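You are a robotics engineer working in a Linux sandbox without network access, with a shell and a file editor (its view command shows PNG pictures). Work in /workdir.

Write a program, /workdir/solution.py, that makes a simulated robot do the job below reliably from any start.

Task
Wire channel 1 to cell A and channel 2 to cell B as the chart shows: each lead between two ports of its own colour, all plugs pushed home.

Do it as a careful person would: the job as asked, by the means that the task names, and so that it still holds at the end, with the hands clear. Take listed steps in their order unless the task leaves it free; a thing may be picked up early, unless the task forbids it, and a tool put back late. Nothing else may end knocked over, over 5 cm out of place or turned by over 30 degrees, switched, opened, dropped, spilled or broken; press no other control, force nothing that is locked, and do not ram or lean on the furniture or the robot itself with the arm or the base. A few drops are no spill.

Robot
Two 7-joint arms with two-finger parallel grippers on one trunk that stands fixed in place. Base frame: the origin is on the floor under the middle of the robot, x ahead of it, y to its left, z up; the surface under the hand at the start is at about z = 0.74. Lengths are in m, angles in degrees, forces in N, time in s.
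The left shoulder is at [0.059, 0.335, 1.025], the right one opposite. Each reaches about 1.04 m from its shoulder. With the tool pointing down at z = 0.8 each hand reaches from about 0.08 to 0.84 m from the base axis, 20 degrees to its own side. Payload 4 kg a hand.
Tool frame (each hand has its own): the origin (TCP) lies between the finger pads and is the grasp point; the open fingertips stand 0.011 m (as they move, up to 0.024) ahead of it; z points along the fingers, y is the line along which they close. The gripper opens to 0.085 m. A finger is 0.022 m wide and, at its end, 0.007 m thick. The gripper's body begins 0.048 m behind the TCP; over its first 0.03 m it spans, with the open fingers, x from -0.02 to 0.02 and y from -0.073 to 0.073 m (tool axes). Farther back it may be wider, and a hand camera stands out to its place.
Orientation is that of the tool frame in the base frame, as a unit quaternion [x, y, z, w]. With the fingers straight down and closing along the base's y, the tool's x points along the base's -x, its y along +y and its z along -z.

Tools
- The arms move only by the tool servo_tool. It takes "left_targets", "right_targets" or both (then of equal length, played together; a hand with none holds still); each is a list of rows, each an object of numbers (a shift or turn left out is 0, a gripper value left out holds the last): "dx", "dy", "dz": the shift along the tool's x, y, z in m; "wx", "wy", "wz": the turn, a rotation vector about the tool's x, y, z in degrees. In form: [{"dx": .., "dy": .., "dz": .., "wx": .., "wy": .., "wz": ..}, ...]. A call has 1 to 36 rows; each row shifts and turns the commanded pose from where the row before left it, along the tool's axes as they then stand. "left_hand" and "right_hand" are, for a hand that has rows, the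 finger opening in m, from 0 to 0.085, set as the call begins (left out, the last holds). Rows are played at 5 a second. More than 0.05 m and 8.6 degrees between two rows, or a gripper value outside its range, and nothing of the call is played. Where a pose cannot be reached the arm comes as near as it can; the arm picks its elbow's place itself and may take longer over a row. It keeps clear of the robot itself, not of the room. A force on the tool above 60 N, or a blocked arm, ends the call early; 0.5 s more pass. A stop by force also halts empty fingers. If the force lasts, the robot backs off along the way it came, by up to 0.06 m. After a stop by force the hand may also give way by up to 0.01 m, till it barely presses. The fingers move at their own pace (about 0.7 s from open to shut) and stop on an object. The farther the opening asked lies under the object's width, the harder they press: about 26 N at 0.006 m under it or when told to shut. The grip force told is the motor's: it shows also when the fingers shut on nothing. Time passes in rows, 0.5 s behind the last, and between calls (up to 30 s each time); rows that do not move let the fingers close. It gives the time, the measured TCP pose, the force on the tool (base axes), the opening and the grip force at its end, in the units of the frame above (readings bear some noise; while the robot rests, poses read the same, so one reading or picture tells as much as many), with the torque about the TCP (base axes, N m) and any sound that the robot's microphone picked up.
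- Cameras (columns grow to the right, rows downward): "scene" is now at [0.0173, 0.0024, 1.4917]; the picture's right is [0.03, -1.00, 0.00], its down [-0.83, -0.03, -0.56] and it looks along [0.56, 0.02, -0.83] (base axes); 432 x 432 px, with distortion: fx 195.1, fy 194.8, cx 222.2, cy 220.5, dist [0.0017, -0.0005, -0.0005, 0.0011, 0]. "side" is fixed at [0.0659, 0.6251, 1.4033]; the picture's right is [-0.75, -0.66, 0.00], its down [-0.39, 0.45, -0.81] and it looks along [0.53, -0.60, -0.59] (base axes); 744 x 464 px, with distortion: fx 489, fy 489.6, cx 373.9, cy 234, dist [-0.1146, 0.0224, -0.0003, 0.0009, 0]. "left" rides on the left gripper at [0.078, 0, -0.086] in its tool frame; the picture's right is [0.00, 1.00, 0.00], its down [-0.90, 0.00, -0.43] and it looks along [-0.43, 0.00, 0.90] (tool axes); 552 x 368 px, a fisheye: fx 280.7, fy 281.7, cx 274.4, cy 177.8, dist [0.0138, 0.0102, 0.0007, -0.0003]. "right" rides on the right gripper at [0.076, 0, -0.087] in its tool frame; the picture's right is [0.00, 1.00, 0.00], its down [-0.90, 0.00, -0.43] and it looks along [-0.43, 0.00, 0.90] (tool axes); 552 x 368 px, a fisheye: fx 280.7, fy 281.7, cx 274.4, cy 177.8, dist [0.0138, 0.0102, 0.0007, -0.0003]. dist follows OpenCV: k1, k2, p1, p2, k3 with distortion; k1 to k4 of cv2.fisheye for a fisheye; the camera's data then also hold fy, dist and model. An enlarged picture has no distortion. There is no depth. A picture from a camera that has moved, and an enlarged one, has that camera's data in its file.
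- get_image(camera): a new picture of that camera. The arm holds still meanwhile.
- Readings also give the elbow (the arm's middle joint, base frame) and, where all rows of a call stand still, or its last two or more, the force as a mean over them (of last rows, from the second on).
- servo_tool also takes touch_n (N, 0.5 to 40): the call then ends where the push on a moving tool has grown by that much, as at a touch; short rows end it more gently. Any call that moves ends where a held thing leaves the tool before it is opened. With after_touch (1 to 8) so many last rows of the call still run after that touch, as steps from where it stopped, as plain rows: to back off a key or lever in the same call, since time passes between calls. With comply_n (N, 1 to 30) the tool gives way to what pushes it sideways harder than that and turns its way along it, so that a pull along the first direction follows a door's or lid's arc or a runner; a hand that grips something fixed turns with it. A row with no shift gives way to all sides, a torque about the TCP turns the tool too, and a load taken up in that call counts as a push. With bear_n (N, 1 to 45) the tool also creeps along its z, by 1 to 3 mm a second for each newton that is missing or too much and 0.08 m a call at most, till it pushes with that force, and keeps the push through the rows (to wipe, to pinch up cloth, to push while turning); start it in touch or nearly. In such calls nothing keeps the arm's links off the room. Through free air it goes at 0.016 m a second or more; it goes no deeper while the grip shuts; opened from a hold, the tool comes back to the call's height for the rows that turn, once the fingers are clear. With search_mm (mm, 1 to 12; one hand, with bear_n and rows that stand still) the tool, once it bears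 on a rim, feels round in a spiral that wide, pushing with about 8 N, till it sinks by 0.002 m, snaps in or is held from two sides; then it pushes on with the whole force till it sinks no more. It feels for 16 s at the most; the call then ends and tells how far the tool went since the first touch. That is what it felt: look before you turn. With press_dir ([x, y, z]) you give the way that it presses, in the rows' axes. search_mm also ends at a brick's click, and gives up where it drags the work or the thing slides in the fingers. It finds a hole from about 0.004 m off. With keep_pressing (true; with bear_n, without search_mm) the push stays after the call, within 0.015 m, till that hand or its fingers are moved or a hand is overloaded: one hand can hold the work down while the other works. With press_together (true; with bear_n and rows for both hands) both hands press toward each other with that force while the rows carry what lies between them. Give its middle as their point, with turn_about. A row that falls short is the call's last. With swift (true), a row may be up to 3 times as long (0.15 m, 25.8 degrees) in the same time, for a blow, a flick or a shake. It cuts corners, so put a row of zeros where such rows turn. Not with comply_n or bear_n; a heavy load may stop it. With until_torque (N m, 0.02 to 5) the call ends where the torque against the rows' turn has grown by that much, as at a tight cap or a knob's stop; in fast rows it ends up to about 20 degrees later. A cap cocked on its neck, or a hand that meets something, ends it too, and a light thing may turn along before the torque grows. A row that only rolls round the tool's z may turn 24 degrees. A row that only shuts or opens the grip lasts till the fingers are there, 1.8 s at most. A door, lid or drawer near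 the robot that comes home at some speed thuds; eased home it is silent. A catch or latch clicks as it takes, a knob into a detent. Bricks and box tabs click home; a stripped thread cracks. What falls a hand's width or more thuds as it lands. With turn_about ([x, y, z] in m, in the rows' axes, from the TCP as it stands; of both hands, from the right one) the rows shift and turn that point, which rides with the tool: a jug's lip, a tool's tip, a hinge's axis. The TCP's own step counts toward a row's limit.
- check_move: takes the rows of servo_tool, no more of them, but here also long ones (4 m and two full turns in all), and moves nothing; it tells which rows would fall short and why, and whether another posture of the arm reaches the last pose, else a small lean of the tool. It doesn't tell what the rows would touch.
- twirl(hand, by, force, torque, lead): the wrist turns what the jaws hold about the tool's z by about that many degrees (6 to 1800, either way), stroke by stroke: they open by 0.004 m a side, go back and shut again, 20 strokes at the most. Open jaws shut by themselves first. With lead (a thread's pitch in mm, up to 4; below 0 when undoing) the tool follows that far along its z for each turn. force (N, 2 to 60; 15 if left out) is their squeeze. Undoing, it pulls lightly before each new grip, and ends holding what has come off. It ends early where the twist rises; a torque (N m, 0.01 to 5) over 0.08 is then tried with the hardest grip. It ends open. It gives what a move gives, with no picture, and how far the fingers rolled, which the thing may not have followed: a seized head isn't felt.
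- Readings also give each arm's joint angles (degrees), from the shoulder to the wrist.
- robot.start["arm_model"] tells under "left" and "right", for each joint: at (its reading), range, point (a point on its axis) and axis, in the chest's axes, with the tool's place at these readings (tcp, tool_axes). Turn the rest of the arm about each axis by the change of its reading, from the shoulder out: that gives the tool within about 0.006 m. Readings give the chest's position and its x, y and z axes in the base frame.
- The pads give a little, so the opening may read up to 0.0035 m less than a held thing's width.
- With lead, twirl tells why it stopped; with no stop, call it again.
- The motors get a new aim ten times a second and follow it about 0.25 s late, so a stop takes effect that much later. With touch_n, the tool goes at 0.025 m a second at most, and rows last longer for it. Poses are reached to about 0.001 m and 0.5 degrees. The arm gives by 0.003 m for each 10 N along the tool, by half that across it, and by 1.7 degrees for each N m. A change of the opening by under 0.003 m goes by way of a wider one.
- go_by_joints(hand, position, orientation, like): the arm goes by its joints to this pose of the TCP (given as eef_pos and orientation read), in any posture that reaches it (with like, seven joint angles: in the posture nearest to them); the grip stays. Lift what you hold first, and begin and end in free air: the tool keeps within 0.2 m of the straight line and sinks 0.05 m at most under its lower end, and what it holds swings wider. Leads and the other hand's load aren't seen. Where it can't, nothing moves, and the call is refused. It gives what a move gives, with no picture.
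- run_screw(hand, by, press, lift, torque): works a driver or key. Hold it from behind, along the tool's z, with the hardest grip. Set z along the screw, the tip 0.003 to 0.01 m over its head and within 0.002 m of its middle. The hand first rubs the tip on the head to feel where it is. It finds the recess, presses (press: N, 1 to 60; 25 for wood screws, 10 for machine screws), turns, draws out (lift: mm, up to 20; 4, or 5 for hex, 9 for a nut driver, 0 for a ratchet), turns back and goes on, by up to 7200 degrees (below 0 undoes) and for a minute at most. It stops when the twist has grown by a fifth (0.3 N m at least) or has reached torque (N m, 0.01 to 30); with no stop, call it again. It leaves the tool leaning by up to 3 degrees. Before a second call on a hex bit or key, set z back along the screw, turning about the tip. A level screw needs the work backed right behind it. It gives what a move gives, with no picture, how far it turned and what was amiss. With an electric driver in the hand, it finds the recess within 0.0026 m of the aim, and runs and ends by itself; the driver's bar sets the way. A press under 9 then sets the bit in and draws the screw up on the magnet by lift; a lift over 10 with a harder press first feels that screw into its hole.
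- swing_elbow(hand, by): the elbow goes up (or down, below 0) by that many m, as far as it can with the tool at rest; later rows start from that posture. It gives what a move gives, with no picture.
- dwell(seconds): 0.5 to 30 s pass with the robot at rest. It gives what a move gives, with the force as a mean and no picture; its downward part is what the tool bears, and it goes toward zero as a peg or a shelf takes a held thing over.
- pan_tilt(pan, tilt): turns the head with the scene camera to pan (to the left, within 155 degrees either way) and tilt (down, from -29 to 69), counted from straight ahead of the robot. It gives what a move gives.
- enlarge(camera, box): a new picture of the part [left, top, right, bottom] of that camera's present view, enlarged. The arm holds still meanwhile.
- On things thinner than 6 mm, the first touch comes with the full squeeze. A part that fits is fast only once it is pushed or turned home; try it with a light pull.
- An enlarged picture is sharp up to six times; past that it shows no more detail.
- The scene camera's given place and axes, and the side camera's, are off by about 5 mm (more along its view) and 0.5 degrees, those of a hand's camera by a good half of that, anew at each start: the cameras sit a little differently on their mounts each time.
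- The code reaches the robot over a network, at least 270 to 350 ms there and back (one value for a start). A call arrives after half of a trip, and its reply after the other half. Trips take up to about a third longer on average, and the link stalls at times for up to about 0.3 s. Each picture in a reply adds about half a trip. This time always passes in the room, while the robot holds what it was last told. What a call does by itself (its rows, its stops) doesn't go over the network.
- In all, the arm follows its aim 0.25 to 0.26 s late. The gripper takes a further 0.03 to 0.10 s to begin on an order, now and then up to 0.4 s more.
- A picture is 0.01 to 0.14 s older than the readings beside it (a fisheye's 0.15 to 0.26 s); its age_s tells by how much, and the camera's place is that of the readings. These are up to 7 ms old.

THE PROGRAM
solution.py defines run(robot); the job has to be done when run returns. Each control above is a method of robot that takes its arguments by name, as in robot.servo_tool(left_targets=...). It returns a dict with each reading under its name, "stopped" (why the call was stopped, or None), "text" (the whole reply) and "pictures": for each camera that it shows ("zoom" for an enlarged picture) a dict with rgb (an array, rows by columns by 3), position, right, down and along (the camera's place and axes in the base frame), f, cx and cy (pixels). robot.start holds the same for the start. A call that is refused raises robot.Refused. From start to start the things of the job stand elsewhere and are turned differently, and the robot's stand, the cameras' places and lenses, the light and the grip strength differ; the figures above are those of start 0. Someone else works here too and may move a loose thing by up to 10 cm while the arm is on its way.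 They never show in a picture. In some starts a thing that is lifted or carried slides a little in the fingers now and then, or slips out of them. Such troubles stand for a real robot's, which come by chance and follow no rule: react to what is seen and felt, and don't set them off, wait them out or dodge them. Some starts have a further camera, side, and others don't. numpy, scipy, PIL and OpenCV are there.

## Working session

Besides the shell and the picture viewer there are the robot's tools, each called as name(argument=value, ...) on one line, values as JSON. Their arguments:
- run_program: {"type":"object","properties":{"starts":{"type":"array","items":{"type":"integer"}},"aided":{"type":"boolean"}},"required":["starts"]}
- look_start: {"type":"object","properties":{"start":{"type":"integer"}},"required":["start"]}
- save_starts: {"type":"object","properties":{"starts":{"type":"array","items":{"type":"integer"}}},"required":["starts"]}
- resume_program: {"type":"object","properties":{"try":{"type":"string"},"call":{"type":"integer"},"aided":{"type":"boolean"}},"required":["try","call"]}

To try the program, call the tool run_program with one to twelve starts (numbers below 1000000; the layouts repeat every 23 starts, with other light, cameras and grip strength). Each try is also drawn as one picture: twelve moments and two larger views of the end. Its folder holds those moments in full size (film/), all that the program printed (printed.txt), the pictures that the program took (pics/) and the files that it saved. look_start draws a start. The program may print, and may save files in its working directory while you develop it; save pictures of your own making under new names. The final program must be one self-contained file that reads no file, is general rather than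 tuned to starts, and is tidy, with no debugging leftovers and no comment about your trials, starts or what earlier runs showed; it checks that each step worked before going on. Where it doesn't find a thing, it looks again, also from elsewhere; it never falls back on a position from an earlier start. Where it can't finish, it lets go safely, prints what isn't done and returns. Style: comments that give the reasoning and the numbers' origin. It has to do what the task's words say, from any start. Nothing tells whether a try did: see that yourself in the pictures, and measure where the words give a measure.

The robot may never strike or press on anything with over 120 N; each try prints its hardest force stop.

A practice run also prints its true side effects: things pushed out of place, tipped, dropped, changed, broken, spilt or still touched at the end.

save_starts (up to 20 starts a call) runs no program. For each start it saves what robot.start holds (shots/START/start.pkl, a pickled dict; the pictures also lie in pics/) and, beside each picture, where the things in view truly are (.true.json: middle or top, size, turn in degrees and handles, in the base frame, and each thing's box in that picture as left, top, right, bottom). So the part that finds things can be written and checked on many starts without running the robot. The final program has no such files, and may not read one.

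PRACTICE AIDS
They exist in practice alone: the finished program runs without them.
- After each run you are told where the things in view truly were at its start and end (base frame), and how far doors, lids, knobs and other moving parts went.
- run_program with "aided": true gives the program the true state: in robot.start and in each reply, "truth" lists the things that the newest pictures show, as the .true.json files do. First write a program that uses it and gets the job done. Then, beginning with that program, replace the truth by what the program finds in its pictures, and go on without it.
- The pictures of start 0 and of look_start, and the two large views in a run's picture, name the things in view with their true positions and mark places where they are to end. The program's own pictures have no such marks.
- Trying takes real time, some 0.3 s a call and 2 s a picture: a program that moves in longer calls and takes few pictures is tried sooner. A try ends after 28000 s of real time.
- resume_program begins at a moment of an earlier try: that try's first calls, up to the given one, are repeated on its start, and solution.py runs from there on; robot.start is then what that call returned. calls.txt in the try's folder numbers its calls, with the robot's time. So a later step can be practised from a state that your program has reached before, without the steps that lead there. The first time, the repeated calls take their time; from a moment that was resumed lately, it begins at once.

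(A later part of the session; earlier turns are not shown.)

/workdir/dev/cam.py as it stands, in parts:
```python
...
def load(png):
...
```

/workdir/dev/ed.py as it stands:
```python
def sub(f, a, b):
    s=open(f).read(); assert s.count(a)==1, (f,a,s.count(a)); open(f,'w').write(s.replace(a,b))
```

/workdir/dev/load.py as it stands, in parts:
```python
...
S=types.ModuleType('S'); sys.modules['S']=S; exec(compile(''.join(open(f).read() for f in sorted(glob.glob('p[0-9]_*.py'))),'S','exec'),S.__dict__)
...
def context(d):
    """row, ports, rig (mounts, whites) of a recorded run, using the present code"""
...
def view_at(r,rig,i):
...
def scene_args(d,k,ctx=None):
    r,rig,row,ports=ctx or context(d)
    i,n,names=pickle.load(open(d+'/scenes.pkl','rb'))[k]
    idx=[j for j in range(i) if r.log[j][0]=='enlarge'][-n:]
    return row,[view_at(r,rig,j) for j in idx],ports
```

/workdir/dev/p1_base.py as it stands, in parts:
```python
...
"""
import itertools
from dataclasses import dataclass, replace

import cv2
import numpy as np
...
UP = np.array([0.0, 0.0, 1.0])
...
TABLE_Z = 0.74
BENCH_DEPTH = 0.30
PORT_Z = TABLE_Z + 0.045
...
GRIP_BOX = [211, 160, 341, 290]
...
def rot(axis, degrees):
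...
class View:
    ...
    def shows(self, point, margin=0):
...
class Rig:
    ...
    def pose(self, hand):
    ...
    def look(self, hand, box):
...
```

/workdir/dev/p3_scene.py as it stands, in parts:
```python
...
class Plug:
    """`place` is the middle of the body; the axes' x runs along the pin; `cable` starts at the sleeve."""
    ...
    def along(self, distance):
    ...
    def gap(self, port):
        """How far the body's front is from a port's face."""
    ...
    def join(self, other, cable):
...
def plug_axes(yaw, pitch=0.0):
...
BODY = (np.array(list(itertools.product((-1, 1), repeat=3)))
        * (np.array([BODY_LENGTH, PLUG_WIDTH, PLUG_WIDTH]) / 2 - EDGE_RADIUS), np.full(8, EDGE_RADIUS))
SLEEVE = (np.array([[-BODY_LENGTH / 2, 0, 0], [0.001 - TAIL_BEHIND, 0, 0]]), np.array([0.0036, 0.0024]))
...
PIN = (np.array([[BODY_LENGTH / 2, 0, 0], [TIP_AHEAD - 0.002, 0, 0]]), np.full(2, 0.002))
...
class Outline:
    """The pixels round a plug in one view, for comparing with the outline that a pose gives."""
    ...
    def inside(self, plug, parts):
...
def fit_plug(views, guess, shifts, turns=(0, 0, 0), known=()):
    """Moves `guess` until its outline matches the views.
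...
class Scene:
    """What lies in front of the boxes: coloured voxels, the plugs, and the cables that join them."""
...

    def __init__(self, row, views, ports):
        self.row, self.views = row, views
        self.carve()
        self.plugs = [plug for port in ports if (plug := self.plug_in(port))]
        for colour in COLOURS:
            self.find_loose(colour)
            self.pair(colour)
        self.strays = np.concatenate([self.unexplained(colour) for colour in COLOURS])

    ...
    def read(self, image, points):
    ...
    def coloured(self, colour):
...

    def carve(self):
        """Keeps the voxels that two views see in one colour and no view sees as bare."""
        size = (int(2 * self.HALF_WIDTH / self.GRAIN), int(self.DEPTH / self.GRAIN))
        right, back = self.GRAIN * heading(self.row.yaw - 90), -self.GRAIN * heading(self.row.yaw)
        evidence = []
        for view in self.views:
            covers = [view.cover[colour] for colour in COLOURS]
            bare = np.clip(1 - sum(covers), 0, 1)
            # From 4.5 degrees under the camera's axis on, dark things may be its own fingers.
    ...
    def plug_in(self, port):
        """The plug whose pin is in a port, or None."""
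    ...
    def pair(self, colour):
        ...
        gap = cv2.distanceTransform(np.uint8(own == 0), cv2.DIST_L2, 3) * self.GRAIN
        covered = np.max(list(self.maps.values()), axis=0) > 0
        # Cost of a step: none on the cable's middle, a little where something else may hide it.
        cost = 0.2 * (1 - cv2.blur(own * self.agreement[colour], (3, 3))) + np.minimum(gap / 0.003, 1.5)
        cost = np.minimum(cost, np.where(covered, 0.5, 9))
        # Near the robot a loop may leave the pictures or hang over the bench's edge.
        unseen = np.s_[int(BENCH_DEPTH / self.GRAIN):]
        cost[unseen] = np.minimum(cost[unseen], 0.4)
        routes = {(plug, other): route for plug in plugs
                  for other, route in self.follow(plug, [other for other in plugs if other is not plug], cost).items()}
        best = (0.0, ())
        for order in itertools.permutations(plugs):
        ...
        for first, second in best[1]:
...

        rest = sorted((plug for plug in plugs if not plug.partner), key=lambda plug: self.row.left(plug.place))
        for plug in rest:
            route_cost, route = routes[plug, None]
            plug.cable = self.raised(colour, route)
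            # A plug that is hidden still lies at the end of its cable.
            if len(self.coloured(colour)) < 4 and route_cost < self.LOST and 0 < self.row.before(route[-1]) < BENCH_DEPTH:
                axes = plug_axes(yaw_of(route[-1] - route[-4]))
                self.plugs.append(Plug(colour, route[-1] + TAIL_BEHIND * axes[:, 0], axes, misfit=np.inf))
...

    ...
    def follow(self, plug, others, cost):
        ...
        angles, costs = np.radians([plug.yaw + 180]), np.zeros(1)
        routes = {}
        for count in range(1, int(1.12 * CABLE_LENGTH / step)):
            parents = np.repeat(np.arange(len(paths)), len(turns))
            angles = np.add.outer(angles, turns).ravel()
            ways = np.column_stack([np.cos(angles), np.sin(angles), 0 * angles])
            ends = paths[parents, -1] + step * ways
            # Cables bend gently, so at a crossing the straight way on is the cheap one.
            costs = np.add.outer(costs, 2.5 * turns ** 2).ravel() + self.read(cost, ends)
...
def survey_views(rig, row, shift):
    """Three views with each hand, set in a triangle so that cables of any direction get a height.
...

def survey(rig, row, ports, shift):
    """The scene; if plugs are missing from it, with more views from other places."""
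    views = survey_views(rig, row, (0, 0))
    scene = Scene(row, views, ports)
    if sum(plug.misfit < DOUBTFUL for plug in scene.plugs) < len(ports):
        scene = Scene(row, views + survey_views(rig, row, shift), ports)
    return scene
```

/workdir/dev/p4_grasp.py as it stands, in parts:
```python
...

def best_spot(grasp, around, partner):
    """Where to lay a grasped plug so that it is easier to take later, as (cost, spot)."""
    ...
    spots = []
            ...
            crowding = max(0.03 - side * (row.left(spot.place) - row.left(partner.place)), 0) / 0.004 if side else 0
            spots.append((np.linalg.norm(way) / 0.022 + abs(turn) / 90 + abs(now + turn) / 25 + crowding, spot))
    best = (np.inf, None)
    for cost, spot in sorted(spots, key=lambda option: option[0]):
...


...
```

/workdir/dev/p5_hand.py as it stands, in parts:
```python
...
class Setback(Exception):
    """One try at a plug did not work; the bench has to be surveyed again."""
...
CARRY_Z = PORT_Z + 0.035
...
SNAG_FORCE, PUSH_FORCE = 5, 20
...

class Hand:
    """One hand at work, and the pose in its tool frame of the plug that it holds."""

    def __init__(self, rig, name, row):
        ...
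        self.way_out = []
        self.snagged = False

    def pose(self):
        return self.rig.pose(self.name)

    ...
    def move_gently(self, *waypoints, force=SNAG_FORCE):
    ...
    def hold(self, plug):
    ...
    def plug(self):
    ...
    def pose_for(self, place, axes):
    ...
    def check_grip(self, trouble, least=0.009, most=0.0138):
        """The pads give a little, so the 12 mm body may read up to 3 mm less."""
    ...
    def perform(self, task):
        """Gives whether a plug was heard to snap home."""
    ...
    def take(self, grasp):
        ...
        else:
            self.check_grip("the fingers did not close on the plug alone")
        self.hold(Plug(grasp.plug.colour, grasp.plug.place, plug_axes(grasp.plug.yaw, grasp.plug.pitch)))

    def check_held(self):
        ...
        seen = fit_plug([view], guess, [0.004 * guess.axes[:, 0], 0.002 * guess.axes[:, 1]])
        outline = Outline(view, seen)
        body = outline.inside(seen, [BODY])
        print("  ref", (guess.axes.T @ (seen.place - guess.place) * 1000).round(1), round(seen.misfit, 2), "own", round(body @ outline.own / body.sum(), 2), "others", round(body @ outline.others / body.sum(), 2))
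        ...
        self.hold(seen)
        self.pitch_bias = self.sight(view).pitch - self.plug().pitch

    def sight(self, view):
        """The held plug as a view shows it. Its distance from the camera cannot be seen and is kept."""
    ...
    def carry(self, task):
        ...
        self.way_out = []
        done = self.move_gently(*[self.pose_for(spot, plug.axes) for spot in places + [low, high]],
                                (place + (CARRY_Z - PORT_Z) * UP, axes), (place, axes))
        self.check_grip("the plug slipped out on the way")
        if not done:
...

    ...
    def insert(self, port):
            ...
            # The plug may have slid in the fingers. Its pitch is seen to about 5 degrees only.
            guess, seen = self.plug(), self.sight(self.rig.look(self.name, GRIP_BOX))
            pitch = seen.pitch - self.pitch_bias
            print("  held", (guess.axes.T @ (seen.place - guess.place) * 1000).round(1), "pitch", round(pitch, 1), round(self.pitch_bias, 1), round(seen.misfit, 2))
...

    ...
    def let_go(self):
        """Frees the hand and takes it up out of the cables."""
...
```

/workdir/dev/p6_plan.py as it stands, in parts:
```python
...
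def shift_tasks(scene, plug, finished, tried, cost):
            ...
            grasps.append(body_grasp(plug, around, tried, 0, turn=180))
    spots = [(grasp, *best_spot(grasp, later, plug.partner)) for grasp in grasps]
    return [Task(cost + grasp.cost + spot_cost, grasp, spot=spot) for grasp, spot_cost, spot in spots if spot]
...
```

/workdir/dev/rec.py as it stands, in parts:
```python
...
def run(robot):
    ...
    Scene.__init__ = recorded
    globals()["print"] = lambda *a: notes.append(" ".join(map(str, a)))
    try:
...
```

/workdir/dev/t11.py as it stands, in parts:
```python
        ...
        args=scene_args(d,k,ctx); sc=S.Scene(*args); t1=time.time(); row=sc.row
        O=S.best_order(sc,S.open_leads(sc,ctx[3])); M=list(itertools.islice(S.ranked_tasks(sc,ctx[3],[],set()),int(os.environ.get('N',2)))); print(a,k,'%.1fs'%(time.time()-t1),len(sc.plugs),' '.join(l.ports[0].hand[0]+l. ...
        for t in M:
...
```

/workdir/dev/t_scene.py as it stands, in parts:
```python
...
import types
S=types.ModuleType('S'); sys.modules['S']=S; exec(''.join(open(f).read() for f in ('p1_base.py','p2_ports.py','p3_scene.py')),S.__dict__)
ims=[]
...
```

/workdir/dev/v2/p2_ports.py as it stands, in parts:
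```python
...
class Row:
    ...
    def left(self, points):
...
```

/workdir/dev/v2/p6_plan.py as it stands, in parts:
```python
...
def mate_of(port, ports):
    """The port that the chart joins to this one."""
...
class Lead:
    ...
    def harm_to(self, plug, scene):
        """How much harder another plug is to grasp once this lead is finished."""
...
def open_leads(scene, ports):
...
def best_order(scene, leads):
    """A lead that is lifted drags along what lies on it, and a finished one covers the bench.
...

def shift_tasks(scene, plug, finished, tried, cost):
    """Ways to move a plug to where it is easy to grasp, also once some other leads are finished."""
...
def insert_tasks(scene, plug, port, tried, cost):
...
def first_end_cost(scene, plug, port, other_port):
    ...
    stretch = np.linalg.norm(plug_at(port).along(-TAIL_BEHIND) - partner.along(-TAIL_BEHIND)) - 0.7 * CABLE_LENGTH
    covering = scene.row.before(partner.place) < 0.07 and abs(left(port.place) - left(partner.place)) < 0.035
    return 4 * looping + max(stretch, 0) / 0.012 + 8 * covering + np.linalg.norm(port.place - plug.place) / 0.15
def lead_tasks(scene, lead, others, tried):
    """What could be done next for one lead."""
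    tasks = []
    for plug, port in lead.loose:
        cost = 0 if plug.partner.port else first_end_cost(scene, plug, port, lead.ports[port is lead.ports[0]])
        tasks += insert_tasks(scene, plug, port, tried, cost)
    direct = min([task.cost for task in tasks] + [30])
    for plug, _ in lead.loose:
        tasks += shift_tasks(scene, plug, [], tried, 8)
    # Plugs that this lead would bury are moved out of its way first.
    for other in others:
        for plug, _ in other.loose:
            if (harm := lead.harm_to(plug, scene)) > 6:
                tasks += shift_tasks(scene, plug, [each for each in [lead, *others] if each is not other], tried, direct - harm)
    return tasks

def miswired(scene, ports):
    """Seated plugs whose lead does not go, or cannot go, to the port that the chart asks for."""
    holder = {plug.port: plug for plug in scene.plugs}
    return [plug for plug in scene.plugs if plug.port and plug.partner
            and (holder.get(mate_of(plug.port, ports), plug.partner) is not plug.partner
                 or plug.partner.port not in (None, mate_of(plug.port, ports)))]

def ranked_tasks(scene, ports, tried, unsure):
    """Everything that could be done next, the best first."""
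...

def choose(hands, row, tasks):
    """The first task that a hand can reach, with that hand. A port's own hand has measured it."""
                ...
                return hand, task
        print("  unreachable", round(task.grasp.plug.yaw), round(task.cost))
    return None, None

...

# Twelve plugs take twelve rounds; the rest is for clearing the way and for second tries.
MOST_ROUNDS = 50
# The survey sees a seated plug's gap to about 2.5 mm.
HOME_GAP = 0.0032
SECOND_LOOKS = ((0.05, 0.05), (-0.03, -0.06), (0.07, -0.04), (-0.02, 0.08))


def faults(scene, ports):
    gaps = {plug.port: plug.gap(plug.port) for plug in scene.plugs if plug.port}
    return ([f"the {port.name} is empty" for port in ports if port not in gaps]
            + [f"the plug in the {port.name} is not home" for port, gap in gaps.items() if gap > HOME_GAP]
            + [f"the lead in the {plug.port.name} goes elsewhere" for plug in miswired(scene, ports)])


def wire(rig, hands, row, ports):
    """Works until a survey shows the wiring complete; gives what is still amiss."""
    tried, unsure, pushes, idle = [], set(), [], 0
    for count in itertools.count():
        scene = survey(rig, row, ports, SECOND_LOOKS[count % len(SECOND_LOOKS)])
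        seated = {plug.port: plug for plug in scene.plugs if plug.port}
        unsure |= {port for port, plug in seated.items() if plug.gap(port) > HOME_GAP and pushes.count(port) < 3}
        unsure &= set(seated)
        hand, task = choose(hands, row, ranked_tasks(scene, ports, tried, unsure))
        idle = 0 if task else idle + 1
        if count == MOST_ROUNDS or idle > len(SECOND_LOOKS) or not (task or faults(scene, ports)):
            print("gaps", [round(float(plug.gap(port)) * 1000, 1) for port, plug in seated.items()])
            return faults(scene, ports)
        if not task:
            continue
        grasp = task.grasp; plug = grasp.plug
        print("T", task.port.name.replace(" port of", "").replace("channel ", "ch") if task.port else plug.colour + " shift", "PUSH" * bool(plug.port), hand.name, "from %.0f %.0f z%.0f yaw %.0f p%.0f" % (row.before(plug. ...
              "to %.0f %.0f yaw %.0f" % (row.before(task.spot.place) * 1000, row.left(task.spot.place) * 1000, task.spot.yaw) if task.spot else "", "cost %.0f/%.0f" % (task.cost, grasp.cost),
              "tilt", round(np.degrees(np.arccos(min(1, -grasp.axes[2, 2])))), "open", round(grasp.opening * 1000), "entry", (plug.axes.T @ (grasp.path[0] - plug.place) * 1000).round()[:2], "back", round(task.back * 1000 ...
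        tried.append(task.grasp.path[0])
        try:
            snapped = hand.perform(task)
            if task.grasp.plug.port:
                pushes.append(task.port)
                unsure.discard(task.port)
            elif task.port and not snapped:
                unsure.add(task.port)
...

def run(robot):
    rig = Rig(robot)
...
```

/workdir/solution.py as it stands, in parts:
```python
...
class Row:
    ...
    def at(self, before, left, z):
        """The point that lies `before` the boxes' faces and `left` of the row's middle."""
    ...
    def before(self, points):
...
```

View /workdir/dev/m.png

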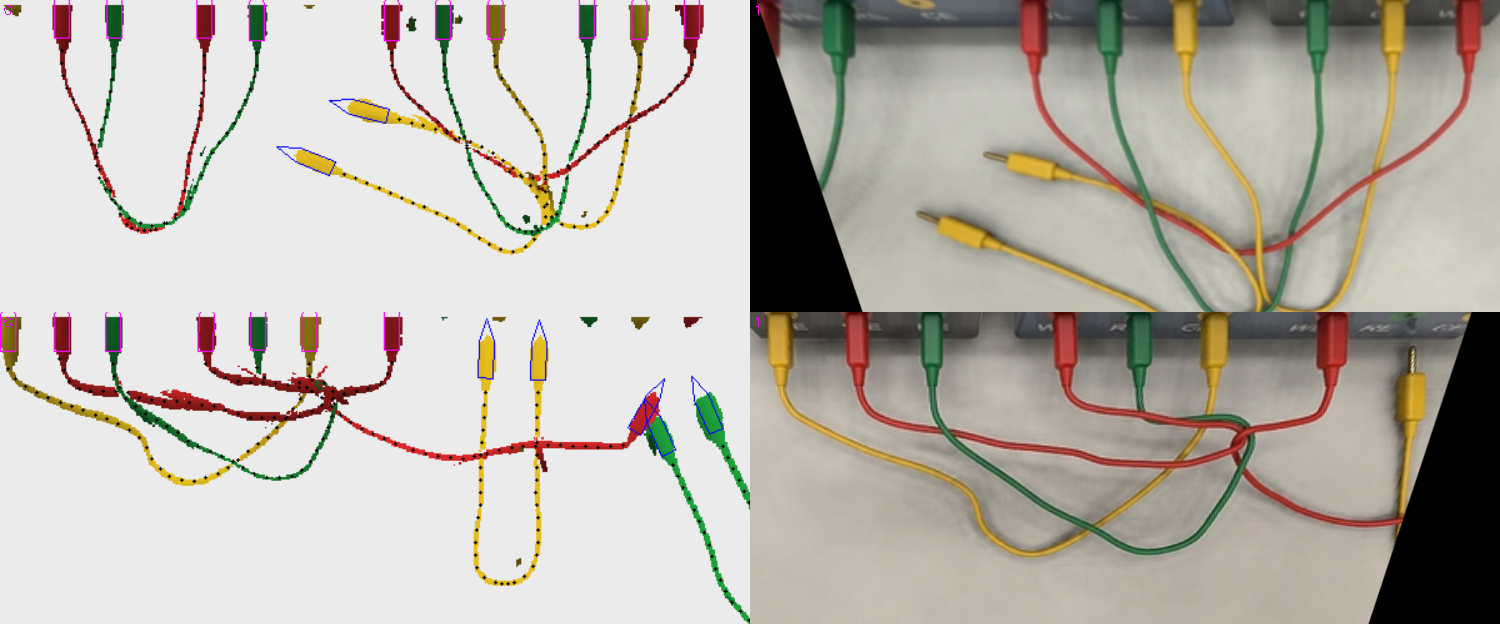

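```bash
cd /workdir/dev; export OMP_NUM_THREADS=1 OPENBLAS_NUM_THREADS=1
cat > t20.py <<'E'
from load import *
F=S.Scene.follow
for a in sys.argv[1:]:
    d,ks,c=a.split(':')
    for k in ks.split(','):
        out={}
        def follow(self,plug,others,cost):
            r=F(self,plug,others,cost)
            nm=lambda p:(p.port.name[-1] if p.port else 'L%d'%(self.row.left(p.place)*1000))
            if plug.colour[0]==c:
                for o,v in r.items():
                    if o: key='-'.join(sorted((nm(plug),nm(o)))); out[key]=min(out.get(key,99),round(float(v[0]),1))
            return r
        S.Scene.follow=follow
        sc=S.Scene(*scene_args('../runs/'+d,int(k))); print(d,k,{k:v for k,v in out.items() if v<45},len(S.miswired(sc,context('../runs/'+d)[3])))
E
python3 t20.py 012_start26:12,13,14,24:y 012_start42:10,12,13,14,20,28:r 012_start28:13:y 012_start28:13:r
```

```text
012_start26 12 {'2-B': 4.5, '2-L28': 3.8, 'B-L-14': 5.8, 'L-14-L28': 5.1} 8
012_start26 13 {'B-L-115': 4.2, 'L-115-L27': 18.1, 'L-14-L27': 5.5} 8
012_start26 14 {'1-L80': 5.9, 'B-L-109': 4.4} 8
012_start26 24 {'2-B': 5.1} 12
012_start42 10 {'A-L116': 16.7, '1-A': 7.1, 'L-71-L116': 6.8} 6
012_start42 12 {'1-A': 4.8, 'A-L-75': 6.1, '1-L-75': 24.3, '2-L-75': 3.4} 6
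012_start42 13 {'2-A': 8.4, '1-L-234': 2.5} 6
012_start42 14 {'A-L-41': 7.1, '1-A': 4.4, '1-L-158': 4.7, 'L-158-L-41': 4.9} 6
012_start42 20 {'1-A': 5.6, 'B-L-16': 4.5} 6
012_start42 28 {'1-A': 6.2, '2-B': 2.4} 12
012_start28 13 {'1-A': 8.7, '2-B': 7.3} 12
012_start28 13 {'1-A': 36.2, '2-B': 8.7} 12
```

```bash
cd /workdir/dev; export OMP_NUM_THREADS=1 OPENBLAS_NUM_THREADS=1
python3 - <<'E'
from ed import sub
sub('p3_scene.py','''    def __init__(self, row, views, ports):
        self.row, self.views = row, views
        self.carve()
        self.plugs = [plug for port in ports if (plug := self.plug_in(port))]
''','''    def __init__(self, row, views, ports, joined):
        """`joined` tells for the ports of leads that were seen finished where their other end is."""
        self.row, self.views = row, views
        self.carve()
        self.plugs = [plug for port in ports if (plug := self.plug_in(port))]
        seated = {plug.port: plug for plug in self.plugs}
        self.joined = {seated[port]: seated[other] for port, other in joined.items() if port in seated and other in seated}
''')
sub('p3_scene.py','''        routes = {(plug, other): route for plug in plugs
                  for other, route in self.follow(plug, [other for other in plugs if other is not plug], cost).items()}
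''','''        routes = {}
        for plug in plugs:
            # Two leads hooked through each other look like a crossing, so a finished one keeps its ends.
            others = [self.joined[plug]] if plug in self.joined else [
                other for other in plugs if other is not plug and other not in self.joined]
            routes.update({(plug, other): route for other, route in self.follow(plug, others, cost).items()})
''')
sub('p3_scene.py','''        rest = sorted((plug for plug in plugs if not plug.partner), key=lambda plug: self.row.left(plug.place))
''','''        rest = sorted((plug for plug in plugs if not plug.partner),
                      key=lambda plug: (plug in self.joined, self.row.left(plug.place)))
''')
sub('p3_scene.py','''            if len(self.coloured(colour)) < 4 and route_cost < self.LOST and 0 < self.row.before(route[-1]) < BENCH_DEPTH:
''','''            if (len(self.coloured(colour)) < 4 and plug not in self.joined and route_cost < self.LOST
                    and 0 < self.row.before(route[-1]) < BENCH_DEPTH):
''')
sub('p3_scene.py',"def survey(rig, row, ports, shift):","def survey(rig, row, ports, joined, shift):")
sub('p3_scene.py',"scene = Scene(row, views, ports)","scene = Scene(row, views, ports, joined)")
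sub('p3_scene.py',"survey_views(rig, row, shift), ports)","survey_views(rig, row, shift), ports, joined)")
sub('load.py',"for j in idx],ports","for j in idx],ports,{}")

# spots drift toward the plug's port
sub('p4_grasp.py',"def best_spot(grasp, around, partner):","def best_spot(grasp, around, partner, port):")
sub('p4_grasp.py','''            spots.append((np.linalg.norm(way) / 0.022 + abs(turn) / 90 + abs(now + turn) / 25 + crowding, spot))
''','''            detour = abs(row.left(spot.place) - row.left(port.place)) - abs(row.left(plug.place) - row.left(port.place))
            spots.append((np.linalg.norm(way) / 0.022 + detour / 0.05 + abs(turn) / 90 + abs(now + turn) / 25 + crowding, spot))
''')
sub('p6_plan.py',"def shift_tasks(scene, plug, finished, tried, cost):","def shift_tasks(scene, plug, port, finished, tried, cost):")
sub('p6_plan.py',"best_spot(grasp, later, plug.partner))","best_spot(grasp, later, plug.partner, port))")
sub('p6_plan.py','''    for plug, _ in lead.loose:
        tasks += shift_tasks(scene, plug, [], tried''','''    for plug, port in lead.loose:
        tasks += shift_tasks(scene, plug, port, [], tried''')
sub('p6_plan.py','''        for plug, _ in other.loose:
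            if (harm := lead.harm_to(plug, scene)) > 6:
                tasks += shift_tasks(scene, plug, [each for each in [lead, *others] if each is not other], tried, direct - harm)
''','''        finished = [each for each in [lead, *others] if each is not other]
        for plug, port in other.loose:
            if (harm := lead.harm_to(plug, scene)) > 6:
                tasks += shift_tasks(scene, plug, port, finished, tried, direct - harm)
''')
sub('p6_plan.py',"    covering = scene.row.before(partner.place) < 0.07 and","    # The cable pushes a partner that lies before the port on, to where the seated plug covers it.\n    covering = scene.row.before(partner.place) < 0.11 and")

s=open('p6_plan.py').read()
a=s.index('def ranked_tasks'); b=s.index('def choose')
s=s[:a]+'''def ranked_tasks(scene, ports, record):
    """Everything that could be done next, the best first."""
    def ranked(tasks):
        return sorted(tasks, key=lambda task: task.cost)

    # What is wrong at a port is put right before more leads cover it.
    for plug in sorted(record.to_pull(scene, ports), key=lambda plug: abs(scene.row.left(plug.place))):
        yield from ranked(shift_tasks(scene, plug, plug.port, [], record.tried, 0))
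    for plug in record.to_push(scene):
        yield from ranked(insert_tasks(scene, plug, plug.port, [], 0))
    order, tasks = best_order(scene, open_leads(scene, ports)), []
    for rank, lead in enumerate(order):
        # A lead that is very hard to get at gives way to the next one.
        tasks = ranked(tasks + [replace(task, cost=task.cost + 25 * rank) for task in lead_tasks(
            scene, lead, [other for other in order if other is not lead], record.tried)])
        while tasks and tasks[0].cost < 25 * (rank + 1):
            yield tasks.pop(0)
    yield from tasks
    for plug in record.to_press_home(scene):
        yield from ranked(insert_tasks(scene, plug, plug.port, [], 0))


'''+s[b:]
a=s.index('# Twelve plugs take'); b=s.index('def run(robot)')
s=s[:a]+'''# Twelve plugs take twelve rounds; the rest is for clearing the way and for second tries.
MOST_ROUNDS = 80
SECOND_LOOKS = ((0.05, 0.05), (-0.03, -0.06), (0.07, -0.04), (-0.02, 0.08))


class Record:
    """What has been tried, and what is known of the ports beyond what a survey shows.

    A plug counts as home only if it was heard to snap in: a cable pinched behind it holds it out
    by just 2 mm, and the survey sees its gap to 1 mm as a rule but at worst to 3.
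    """

    def __init__(self):
        self.tried, self.joined = [], {}
        self.snapped, self.tugged = set(), set()
        self.pushes, self.pulls = Counter(), Counter()

    def saw(self, scene, ports):
        for plug in scene.seated():
            if plug.gap(plug.port) > 0.005:
                self.snapped.discard(plug.port)
            if plug.partner and plug.partner.port is mate_of(plug.port, ports):
                self.joined[plug.port] = plug.partner.port

    def begin(self, task):
        self.tried.append(task.grasp.path[0])
        seated_in = task.grasp.plug.port
        if seated_in and task.port:
            self.pushes[seated_in] += 1
            self.tugged.discard(seated_in)
        elif seated_in:
            self.pulls[seated_in] += 1
        elif task.port:
            self.snapped.discard(task.port)
            self.pushes[task.port] = 0
            self.joined.pop(self.joined.pop(task.port, None), None)

    def heard_snap(self, port):
        self.tried.pop()
        self.snapped.add(port)
        self.tugged.discard(port)

    def to_push(self, scene):
        return [plug for plug in scene.seated() if plug.port not in self.snapped and not self.pushes[plug.port]]

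    def to_pull(self, scene, ports):
        blocked = [plug for plug in scene.seated() if plug.port not in self.snapped and self.pushes[plug.port]]
        return [plug for plug in blocked + miswired(scene, ports) if self.pulls[plug.port] < 4]

    def to_press_home(self, scene):
        """Plugs that seem to stand out; after a tug on the cables the least sign of it will do."""
        return [plug for plug in scene.seated() if self.pushes[plug.port] < 2
                and plug.gap(plug.port) > (0.0008 if plug.port in self.tugged else 0.003)]

    def faults(self, scene, ports):
        filled = [plug.port for plug in scene.seated()]
        return ([f"the {port.name} is empty" for port in ports if port not in filled]
                + [f"the plug in the {port.name} is not home" for port in filled if port not in self.snapped]
                + [f"the lead in the {plug.port.name} goes elsewhere" for plug in miswired(scene, ports)])


def wire(rig, hands, row, ports):
    """Works until a survey shows the wiring complete; gives what is still amiss."""
    record, idle = Record(), 0
    for count in itertools.count():
        scene = survey(rig, row, ports, record.joined, SECOND_LOOKS[count % len(SECOND_LOOKS)])
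        record.saw(scene, ports)
        hand, task = choose(hands, row, ranked_tasks(scene, ports, record))
        idle = 0 if task else idle + 1
        faults = record.faults(scene, ports)
        if count == MOST_ROUNDS or idle > len(SECOND_LOOKS) or not (task or faults):
            print("gaps", [round(float(plug.gap(plug.port)) * 1000, 1) for plug in scene.seated()])  #DEBUG
            return faults
        if not task:
            continue
        describe(task, hand, row)  #DEBUG
        record.begin(task)
        try:
            if hand.perform(task):
                record.heard_snap(task.port)
        except Setback as setback:
            print(f"Trying again, as {setback}.")
        hand.let_go()
        if hand.snagged:
            record.tugged |= {port for port in ports if abs(row.left(port.place) - row.left(hand.pose()[0])) < 0.22}


'''+s[b:]
open('p6_plan.py','w').write(s)
sub('p6_plan.py','''round(task.cost))
''','''round(task.cost))  #DEBUG
''')
sub('p6_plan.py',"    return [plug for plug in scene.plugs if plug.port and plug.partner\n","    return [plug for plug in scene.seated() if plug.partner\n")
sub('p1_base.py',"import itertools\n","import itertools\nfrom collections import Counter\n")
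sub('p3_scene.py','''    def carve(self):''','''    def seated(self):
        return [plug for plug in self.plugs if plug.port]

    def carve(self):''')
s=open('p5_hand.py').read().split('\n')
open('p5_hand.py','w').write('\n'.join(l+'  #DEBUG' if l.strip().startswith('print(') else l for l in s))
sub('rec.py','def run(robot):','''def describe(task, hand, row):
    grasp = task.grasp; plug = grasp.plug
    print("T", task.port.name.replace(" port of", "").replace("channel ", "ch") if task.port else plug.colour + " shift", ("PUSH" if task.port else "PULL") * bool(plug.port), hand.name, "from %.0f %.0f z%.0f yaw %.0f p%.0f" % (row.before(plug.place) * 1000, row.left(plug.place) * 1000, (plug.place[2] - TABLE_Z) * 1000, plug.yaw, plug.pitch),
          "to %.0f %.0f yaw %.0f" % (row.before(task.spot.place) * 1000, row.left(task.spot.place) * 1000, task.spot.yaw) if task.spot else "", "cost %.0f/%.0f" % (task.cost, grasp.cost),
          "tilt", round(np.degrees(np.arccos(min(1, -grasp.axes[2, 2])))), "open", round(grasp.opening * 1000), "entry", (plug.axes.T @ (grasp.path[0] - plug.place) * 1000).round()[:2], "back", round(task.back * 1000), "stalk", round(grasp.stalk * 1000))


def run(robot):''')
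sub('rec.py','''notes.append(" ".join(map(str, a)))''','''notes.append(" ".join(map(str, a)).replace("Trying again, as", "  !"))''')
sub('t11.py',"S.ranked_tasks(sc,ctx[3],[],set())","S.ranked_tasks(sc,ctx[3],rec(ctx[3]))")
sub('t11.py',"import itertools\n","import itertools\ndef rec(ports):\n    r=S.Record(); r.snapped=set(ports); return r\n")
E
cat > build.sh <<'E'
#!/bin/sh
cd /workdir/dev
if [ -n "$1" ]; then cat p[0-9]_*.py $1 > ../solution.py; else cat p[0-9]_*.py | grep -v '#DEBUG' > ../solution.py; fi
python3 -m py_compile ../solution.py && wc -l ../solution.py
E
cat > t21.py <<'E'
# close-up tests on recorded grasps: reversed plug, cable between the fingers
from load import *
import re
from scipy.spatial.transform import Rotation as R
for d in sys.argv[1:]:
    d='../runs/'+d; r,rig,row,ports=context(d); scs=pickle.load(open(d+'/scenes.pkl','rb')); out=[]
    for l in open(d+'/notes.txt'):
        if l.startswith('S'): k=int(l.split()[0][1:])
        m=re.match(r'T (\w+) .*from (\S+) (\S+) z(\S+) yaw (\S+) p(\S+)',l)
        if not m or 'shift' in l or 'PUSH' in l or k+1>=len(scs): continue
        E=[i for i in range(scs[k][0],scs[k+1][0]) if r.log[i][0]=='enlarge' and r.log[i][1]['box']==S.GRIP_BOX][:2]
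        if not E: continue
        b,le,z,yaw,p=map(float,m.groups()[1:]); plug=S.Plug(m.group(1),row.at(b/1e3,le/1e3,S.TABLE_Z+z/1e3),S.plug_axes(yaw,p))
        h=r.log[E[0]][1]['camera']; hand=S.Hand(rig,h,row); res=[]
        for n,i in enumerate(E):
            rig.reading=r.log[i-1][2]; v=view_at(r,rig,i)
            if n==0:
                hand.hold(plug); g=hand.plug(); sh=[0.004*g.axes[:,0],0.002*g.axes[:,1]]
                seen=S.fit_plug([v],g,sh); back=S.fit_plug([v],S.Plug(g.colour,g.place,g.axes@S.rot('z',180)),sh); hand.hold(seen)
                res+=[seen.misfit,back.misfit]
            else: seen=hand.sight(v)
            o=S.Outline(v,seen); c,ra=S.BODY; front=o.inside(seen,[(np.maximum(c,[0,-1,-1])*[1,1,1],ra)])*(1-o.inside(seen,[S.PIN]))
            topfront=o.inside(seen,[(np.maximum(c,[0.003,-1,0.004]),ra)])
            res+=[front@o.others/front.sum(),topfront@o.others/topfront.sum()]
        print(d[-11:],k,plug.colour,*np.round(res,3),flush=True)
E
ls ../runs | grep -E "^01[12]" > l.txt; (python3 t21.py $(head -11 l.txt) > a.txt 2>&1 & python3 t21.py $(tail -11 l.txt) > b.txt 2>&1; wait); cat a.txt b.txt > c.txt; wc -l c.txt; echo reversed; awk '{print $5/$4,$0}' c.txt | sort -n | head -14; echo first; sort -k7 -n -r c.txt | head -10; echo second; sort -k9 -n -r c.txt | head -6
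```

```text
273 c.txt
reversed
1.06109 012_start29 10 red 0.311 0.33 0.0 0.0 0.006 0.008
1.10268 012_start37 5 yellow 0.224 0.247 0.0 0.0 0.0 0.0
1.1107 011_start20 14 yellow 0.271 0.301 0.0 0.0 0.0 0.0
1.11203 011_start20 5 green 0.241 0.268 0.001 0.002 0.0 0.0
1.25373 /011_start7 7 yellow 0.067 0.084 0.0 0.0 0.0 0.0
1.30208 012_start29 6 red 0.192 0.25 0.121 0.23 0.0 0.0
1.32237 012_start29 2 red 0.152 0.201 0.008 0.013 0.0 0.0
1.36364 012_start32 11 yellow 0.066 0.09 0.0 0.0 0.0 0.0
1.37313 /011_start0 15 yellow 0.067 0.092 0.424 0.249 0.0 0.0
1.3871 012_start37 13 green 0.062 0.086 0.031 0.001 0.0 0.003
1.41322 011_start12 9 yellow 0.242 0.342 0.0 0.0 0.0 0.0
1.43077 012_start29 9 red 0.195 0.279 0.0 0.0 0.0 0.0
1.43919 012_start28 12 yellow 0.148 0.213 0.0 0.0 0.0 0.0
1.48039 012_start29 17 yellow 0.102 0.151 0.0 0.0 0.0 0.0
first
/011_start0 15 yellow 0.067 0.092 0.424 0.249 0.0 0.0
012_start29 6 red 0.192 0.25 0.121 0.23 0.0 0.0
012_start32 8 green 0.087 0.24 0.135 0.181 0.299 0.343
011_start20 10 red 0.059 0.209 0.018 0.04 0.0 0.0
011_start12 4 red 0.056 0.255 0.017 0.037 0.0 0.0
012_start32 4 green 0.137 0.351 0.0 0.034 0.003 0.0
012_start28 1 red 0.138 0.289 0.013 0.025 0.0 0.0
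012_start34 8 red 0.062 0.28 0.009 0.024 0.0 0.0
/011_start1 13 green 0.111 0.3 0.001 0.021 0.0 0.004
012_start42 12 red 0.069 0.277 0.005 0.02
second
012_start32 8 green 0.087 0.24 0.135 0.181 0.299 0.343
012_start32 12 yellow 0.053 0.132 0.0 0.0 0.016 0.03
012_start29 37 red 0.162 0.254 0.0 0.0 0.002 0.023
012_start33 2 red 0.067 0.3 0.0 0.007 0.001 0.013
/011_start7 1 red 0.048 0.27 0.0 0.006 0.001 0.011
011_start17 4 green 0.101 0.314 0.0 0.003 0.0 0.01
```

```bash
cd /workdir/dev; export OMP_NUM_THREADS=1 OPENBLAS_NUM_THREADS=1
python3 - <<'E'
s=open('t21.py').read()
a=s.index("                seen=S.fit_plug"); b=s.index("        print(d[-11:]")
s=s[:a]+'''                seen=S.fit_plug([v],g,sh); o=S.Outline(v,seen); body=o.inside(seen,[S.BODY])
                pin=o.inside(seen,[S.PIN])*(1-body); sl=o.inside(seen,[S.SLEEVE])*(1-body)
                res+=[pin@o.own/max(pin.sum(),1),sl@o.own/max(sl.sum(),1),sl@o.bench/max(sl.sum(),1)]
'''+s[b:]
open('t22.py','w').write(s)
E
(python3 t22.py $(head -11 l.txt) > a.txt 2>&1 & python3 t22.py $(tail -11 l.txt) > b.txt 2>&1; wait); cat a.txt b.txt > c.txt; awk '{print $5-$4,$0}' c.txt | grep -v yellow| sort -n | head -10; grep yellow c.txt | sort -k5 -n | head -5
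```

```text
-0.812 012_start29 2 red 0.879 0.067 0.0
-0.154 012_start37 13 green 0.154 0.0 0.0
-0.072 /011_start4 13 red 0.072 0.0 0.0
-0.072 012_start29 9 red 0.254 0.182 0.002
0 012_start29 37 red 1.0 1.0 0.0
0.071 012_start26 11 red 0.007 0.078 0.0
0.128 012_start29 10 red 0.017 0.145 0.037
0.139 012_start39 8 green 0.04 0.179 0.0
0.264 /011_start4 7 green 0.058 0.322 0.0
0.437 011_start20 5 green 0.107 0.544 0.0
/011_start0 15 yellow 0.65 0.0 0.0
012_start32 12 yellow 0.464 0.26 0.0
012_start34 18 yellow 0.601 0.703 0.0
012_start35 9 yellow 0.617 0.709 0.0
012_start32 11 yellow 0.477 0.736 0.0
```

```bash
cd /workdir/dev; export OMP_NUM_THREADS=1 OPENBLAS_NUM_THREADS=1
python3 - <<'E'
from ed import sub
s=open('p5_hand.py').read()
a=s.index("        outline = Outline(view, seen)\n"); b=s.index("        self.pitch_bias = self.sight(view)")
s=s[:a]+'''        print("  ref", (guess.axes.T @ (seen.place - guess.place) * 1000).round(1), round(seen.misfit, 2))  #DEBUG
        if trouble := trouble_in_grip(view, seen):
            self.held = None
            raise Setback(trouble)
        self.hold(seen)
'''+s[b:]
open('p5_hand.py','w').write(s)
sub('p5_hand.py','''class Hand:
''','''def trouble_in_grip(view, plug):
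    """What a close picture of a held plug shows to be wrong, if anything."""
    outline = Outline(view, plug)
    front_half = np.maximum(BODY[0], [0, -1, -1]), BODY[1]
    body, front, pin, sleeve = (outline.inside(plug, [part]) for part in (BODY, front_half, PIN, SLEEVE))

    def share(pixels, zone):
        return pixels @ zone / max(zone.sum(), 1)

    if share(outline.own, body) < 0.25:
        return "the fingers hold something else than the plug"
    # A cable that only passes before the fingers hides no more than the plug's rear.
    if share(outline.others, front * (1 - pin)) > 0.07:
        return "another cable runs between the fingers"
    # Brass cannot be told from yellow plastic, but it can from red and green.
    if plug.colour != "yellow" and share(outline.own, pin * (1 - body)) - share(outline.own, sleeve * (1 - body)) > 0.5:
        return "the plug lies the other way round"
    return None


class Hand:
''')
sub('p5_hand.py','''            guess, seen = self.plug(), self.sight(self.rig.look(self.name, GRIP_BOX))
''','''            view = self.rig.look(self.name, GRIP_BOX)
            guess, seen = self.plug(), self.sight(view)
            if trouble := trouble_in_grip(view, seen):
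                raise Setback(trouble)
''')
sub('p5_hand.py','''        self.snagged = False

''','''        self.snagged = False
        self.times_caught = 0

''')
sub('p5_hand.py','''        done = self.move_gently(*[self.pose_for(spot, plug.axes) for spot in places + [low, high]],
                                (place + (CARRY_Z - PORT_Z) * UP, axes), (place, axes))
''','''        # A lead that is hooked through others has to bend them. At worst that draws a plug out again.
        self.snagged |= self.times_caught > 0
        done = self.move_gently(*[self.pose_for(spot, plug.axes) for spot in places + [low, high]],
                                (place + (CARRY_Z - PORT_Z) * UP, axes), (place, axes),
                                force=SNAG_FORCE + 3 * min(self.times_caught, 3))
        self.times_caught = 0 if done else self.times_caught + 1
''')
sub('p5_hand.py','''        else:
            self.check_grip("the fingers did not close on the plug alone")
''','''        elif grasp.plug.port:
            # To push or pull a seated plug, a cable beside it may be pinched along.
            self.check_grip("the fingers did not close on the plug", most=0.017)
        else:
            self.check_grip("the fingers did not close on the plug alone")
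''')
E
./build.sh rec.py; N=1 python3 t11.py 012_start38:9,11 012_start32:8 012_start29:2 012_start26:12
python3 - <<'E'
# the new close-up test on all recorded grasps
s=open('t21.py').read()
a=s.index("                seen=S.fit_plug"); b=s.index("        print(d[-11:]")
s=s[:a]+'''                seen=S.fit_plug([v],g,sh); hand.hold(seen)
            else: seen=hand.sight(v)
            t=S.trouble_in_grip(v,seen)
            if t: print(d[-11:],k,n,t,flush=True)
'''
open('t22.py','w').write(s)
E
(python3 t22.py $(head -11 l.txt) > a.txt 2>&1 & python3 t22.py $(tail -11 l.txt) > b.txt 2>&1; wait); cat a.txt b.txt
```

```text
1713 ../solution.py
012_start38:9,11 9 3.0s 12 rR lY
    yellow shift -2/0 from 39 -6 yaw 6 to 210 4 yaw -0 0.026 [-3.  0.] stalk 0
012_start38:9,11 11 0.8s 12 lY rR
    yellow shift 9/0 from 76 34 yaw -0 to 75 54 yaw -0 0.026 [-3.  0.] stalk 0
012_start32:8 8 0.6s 12 rG lY rY
    green port of cell B 3/3 from 88 -251 yaw -51  0.026 [ -3. -28.] stalk 0
012_start29:2 2 1.3s 12 lR lY lG rY rG rR
    red port of channel 1 0/0 from 206 35 yaw -97  0.026 [-3.  0.] stalk 0
012_start26:12 12 0.3s 12 
    yellow shift 3/0 from 16 -116 yaw 0 to 75 -116 yaw 0 0.026 [-3. -0.] stalk 0
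/011_start0 15 0 another cable runs between the fingers
/011_start8 4 0 another cable runs between the fingers
012_start29 2 0 the plug lies the other way round
012_start29 2 1 the plug lies the other way round
012_start29 6 0 another cable runs between the fingers
012_start32 8 0 another cable runs between the fingers
012_start32 8 1 another cable runs between the fingers
```

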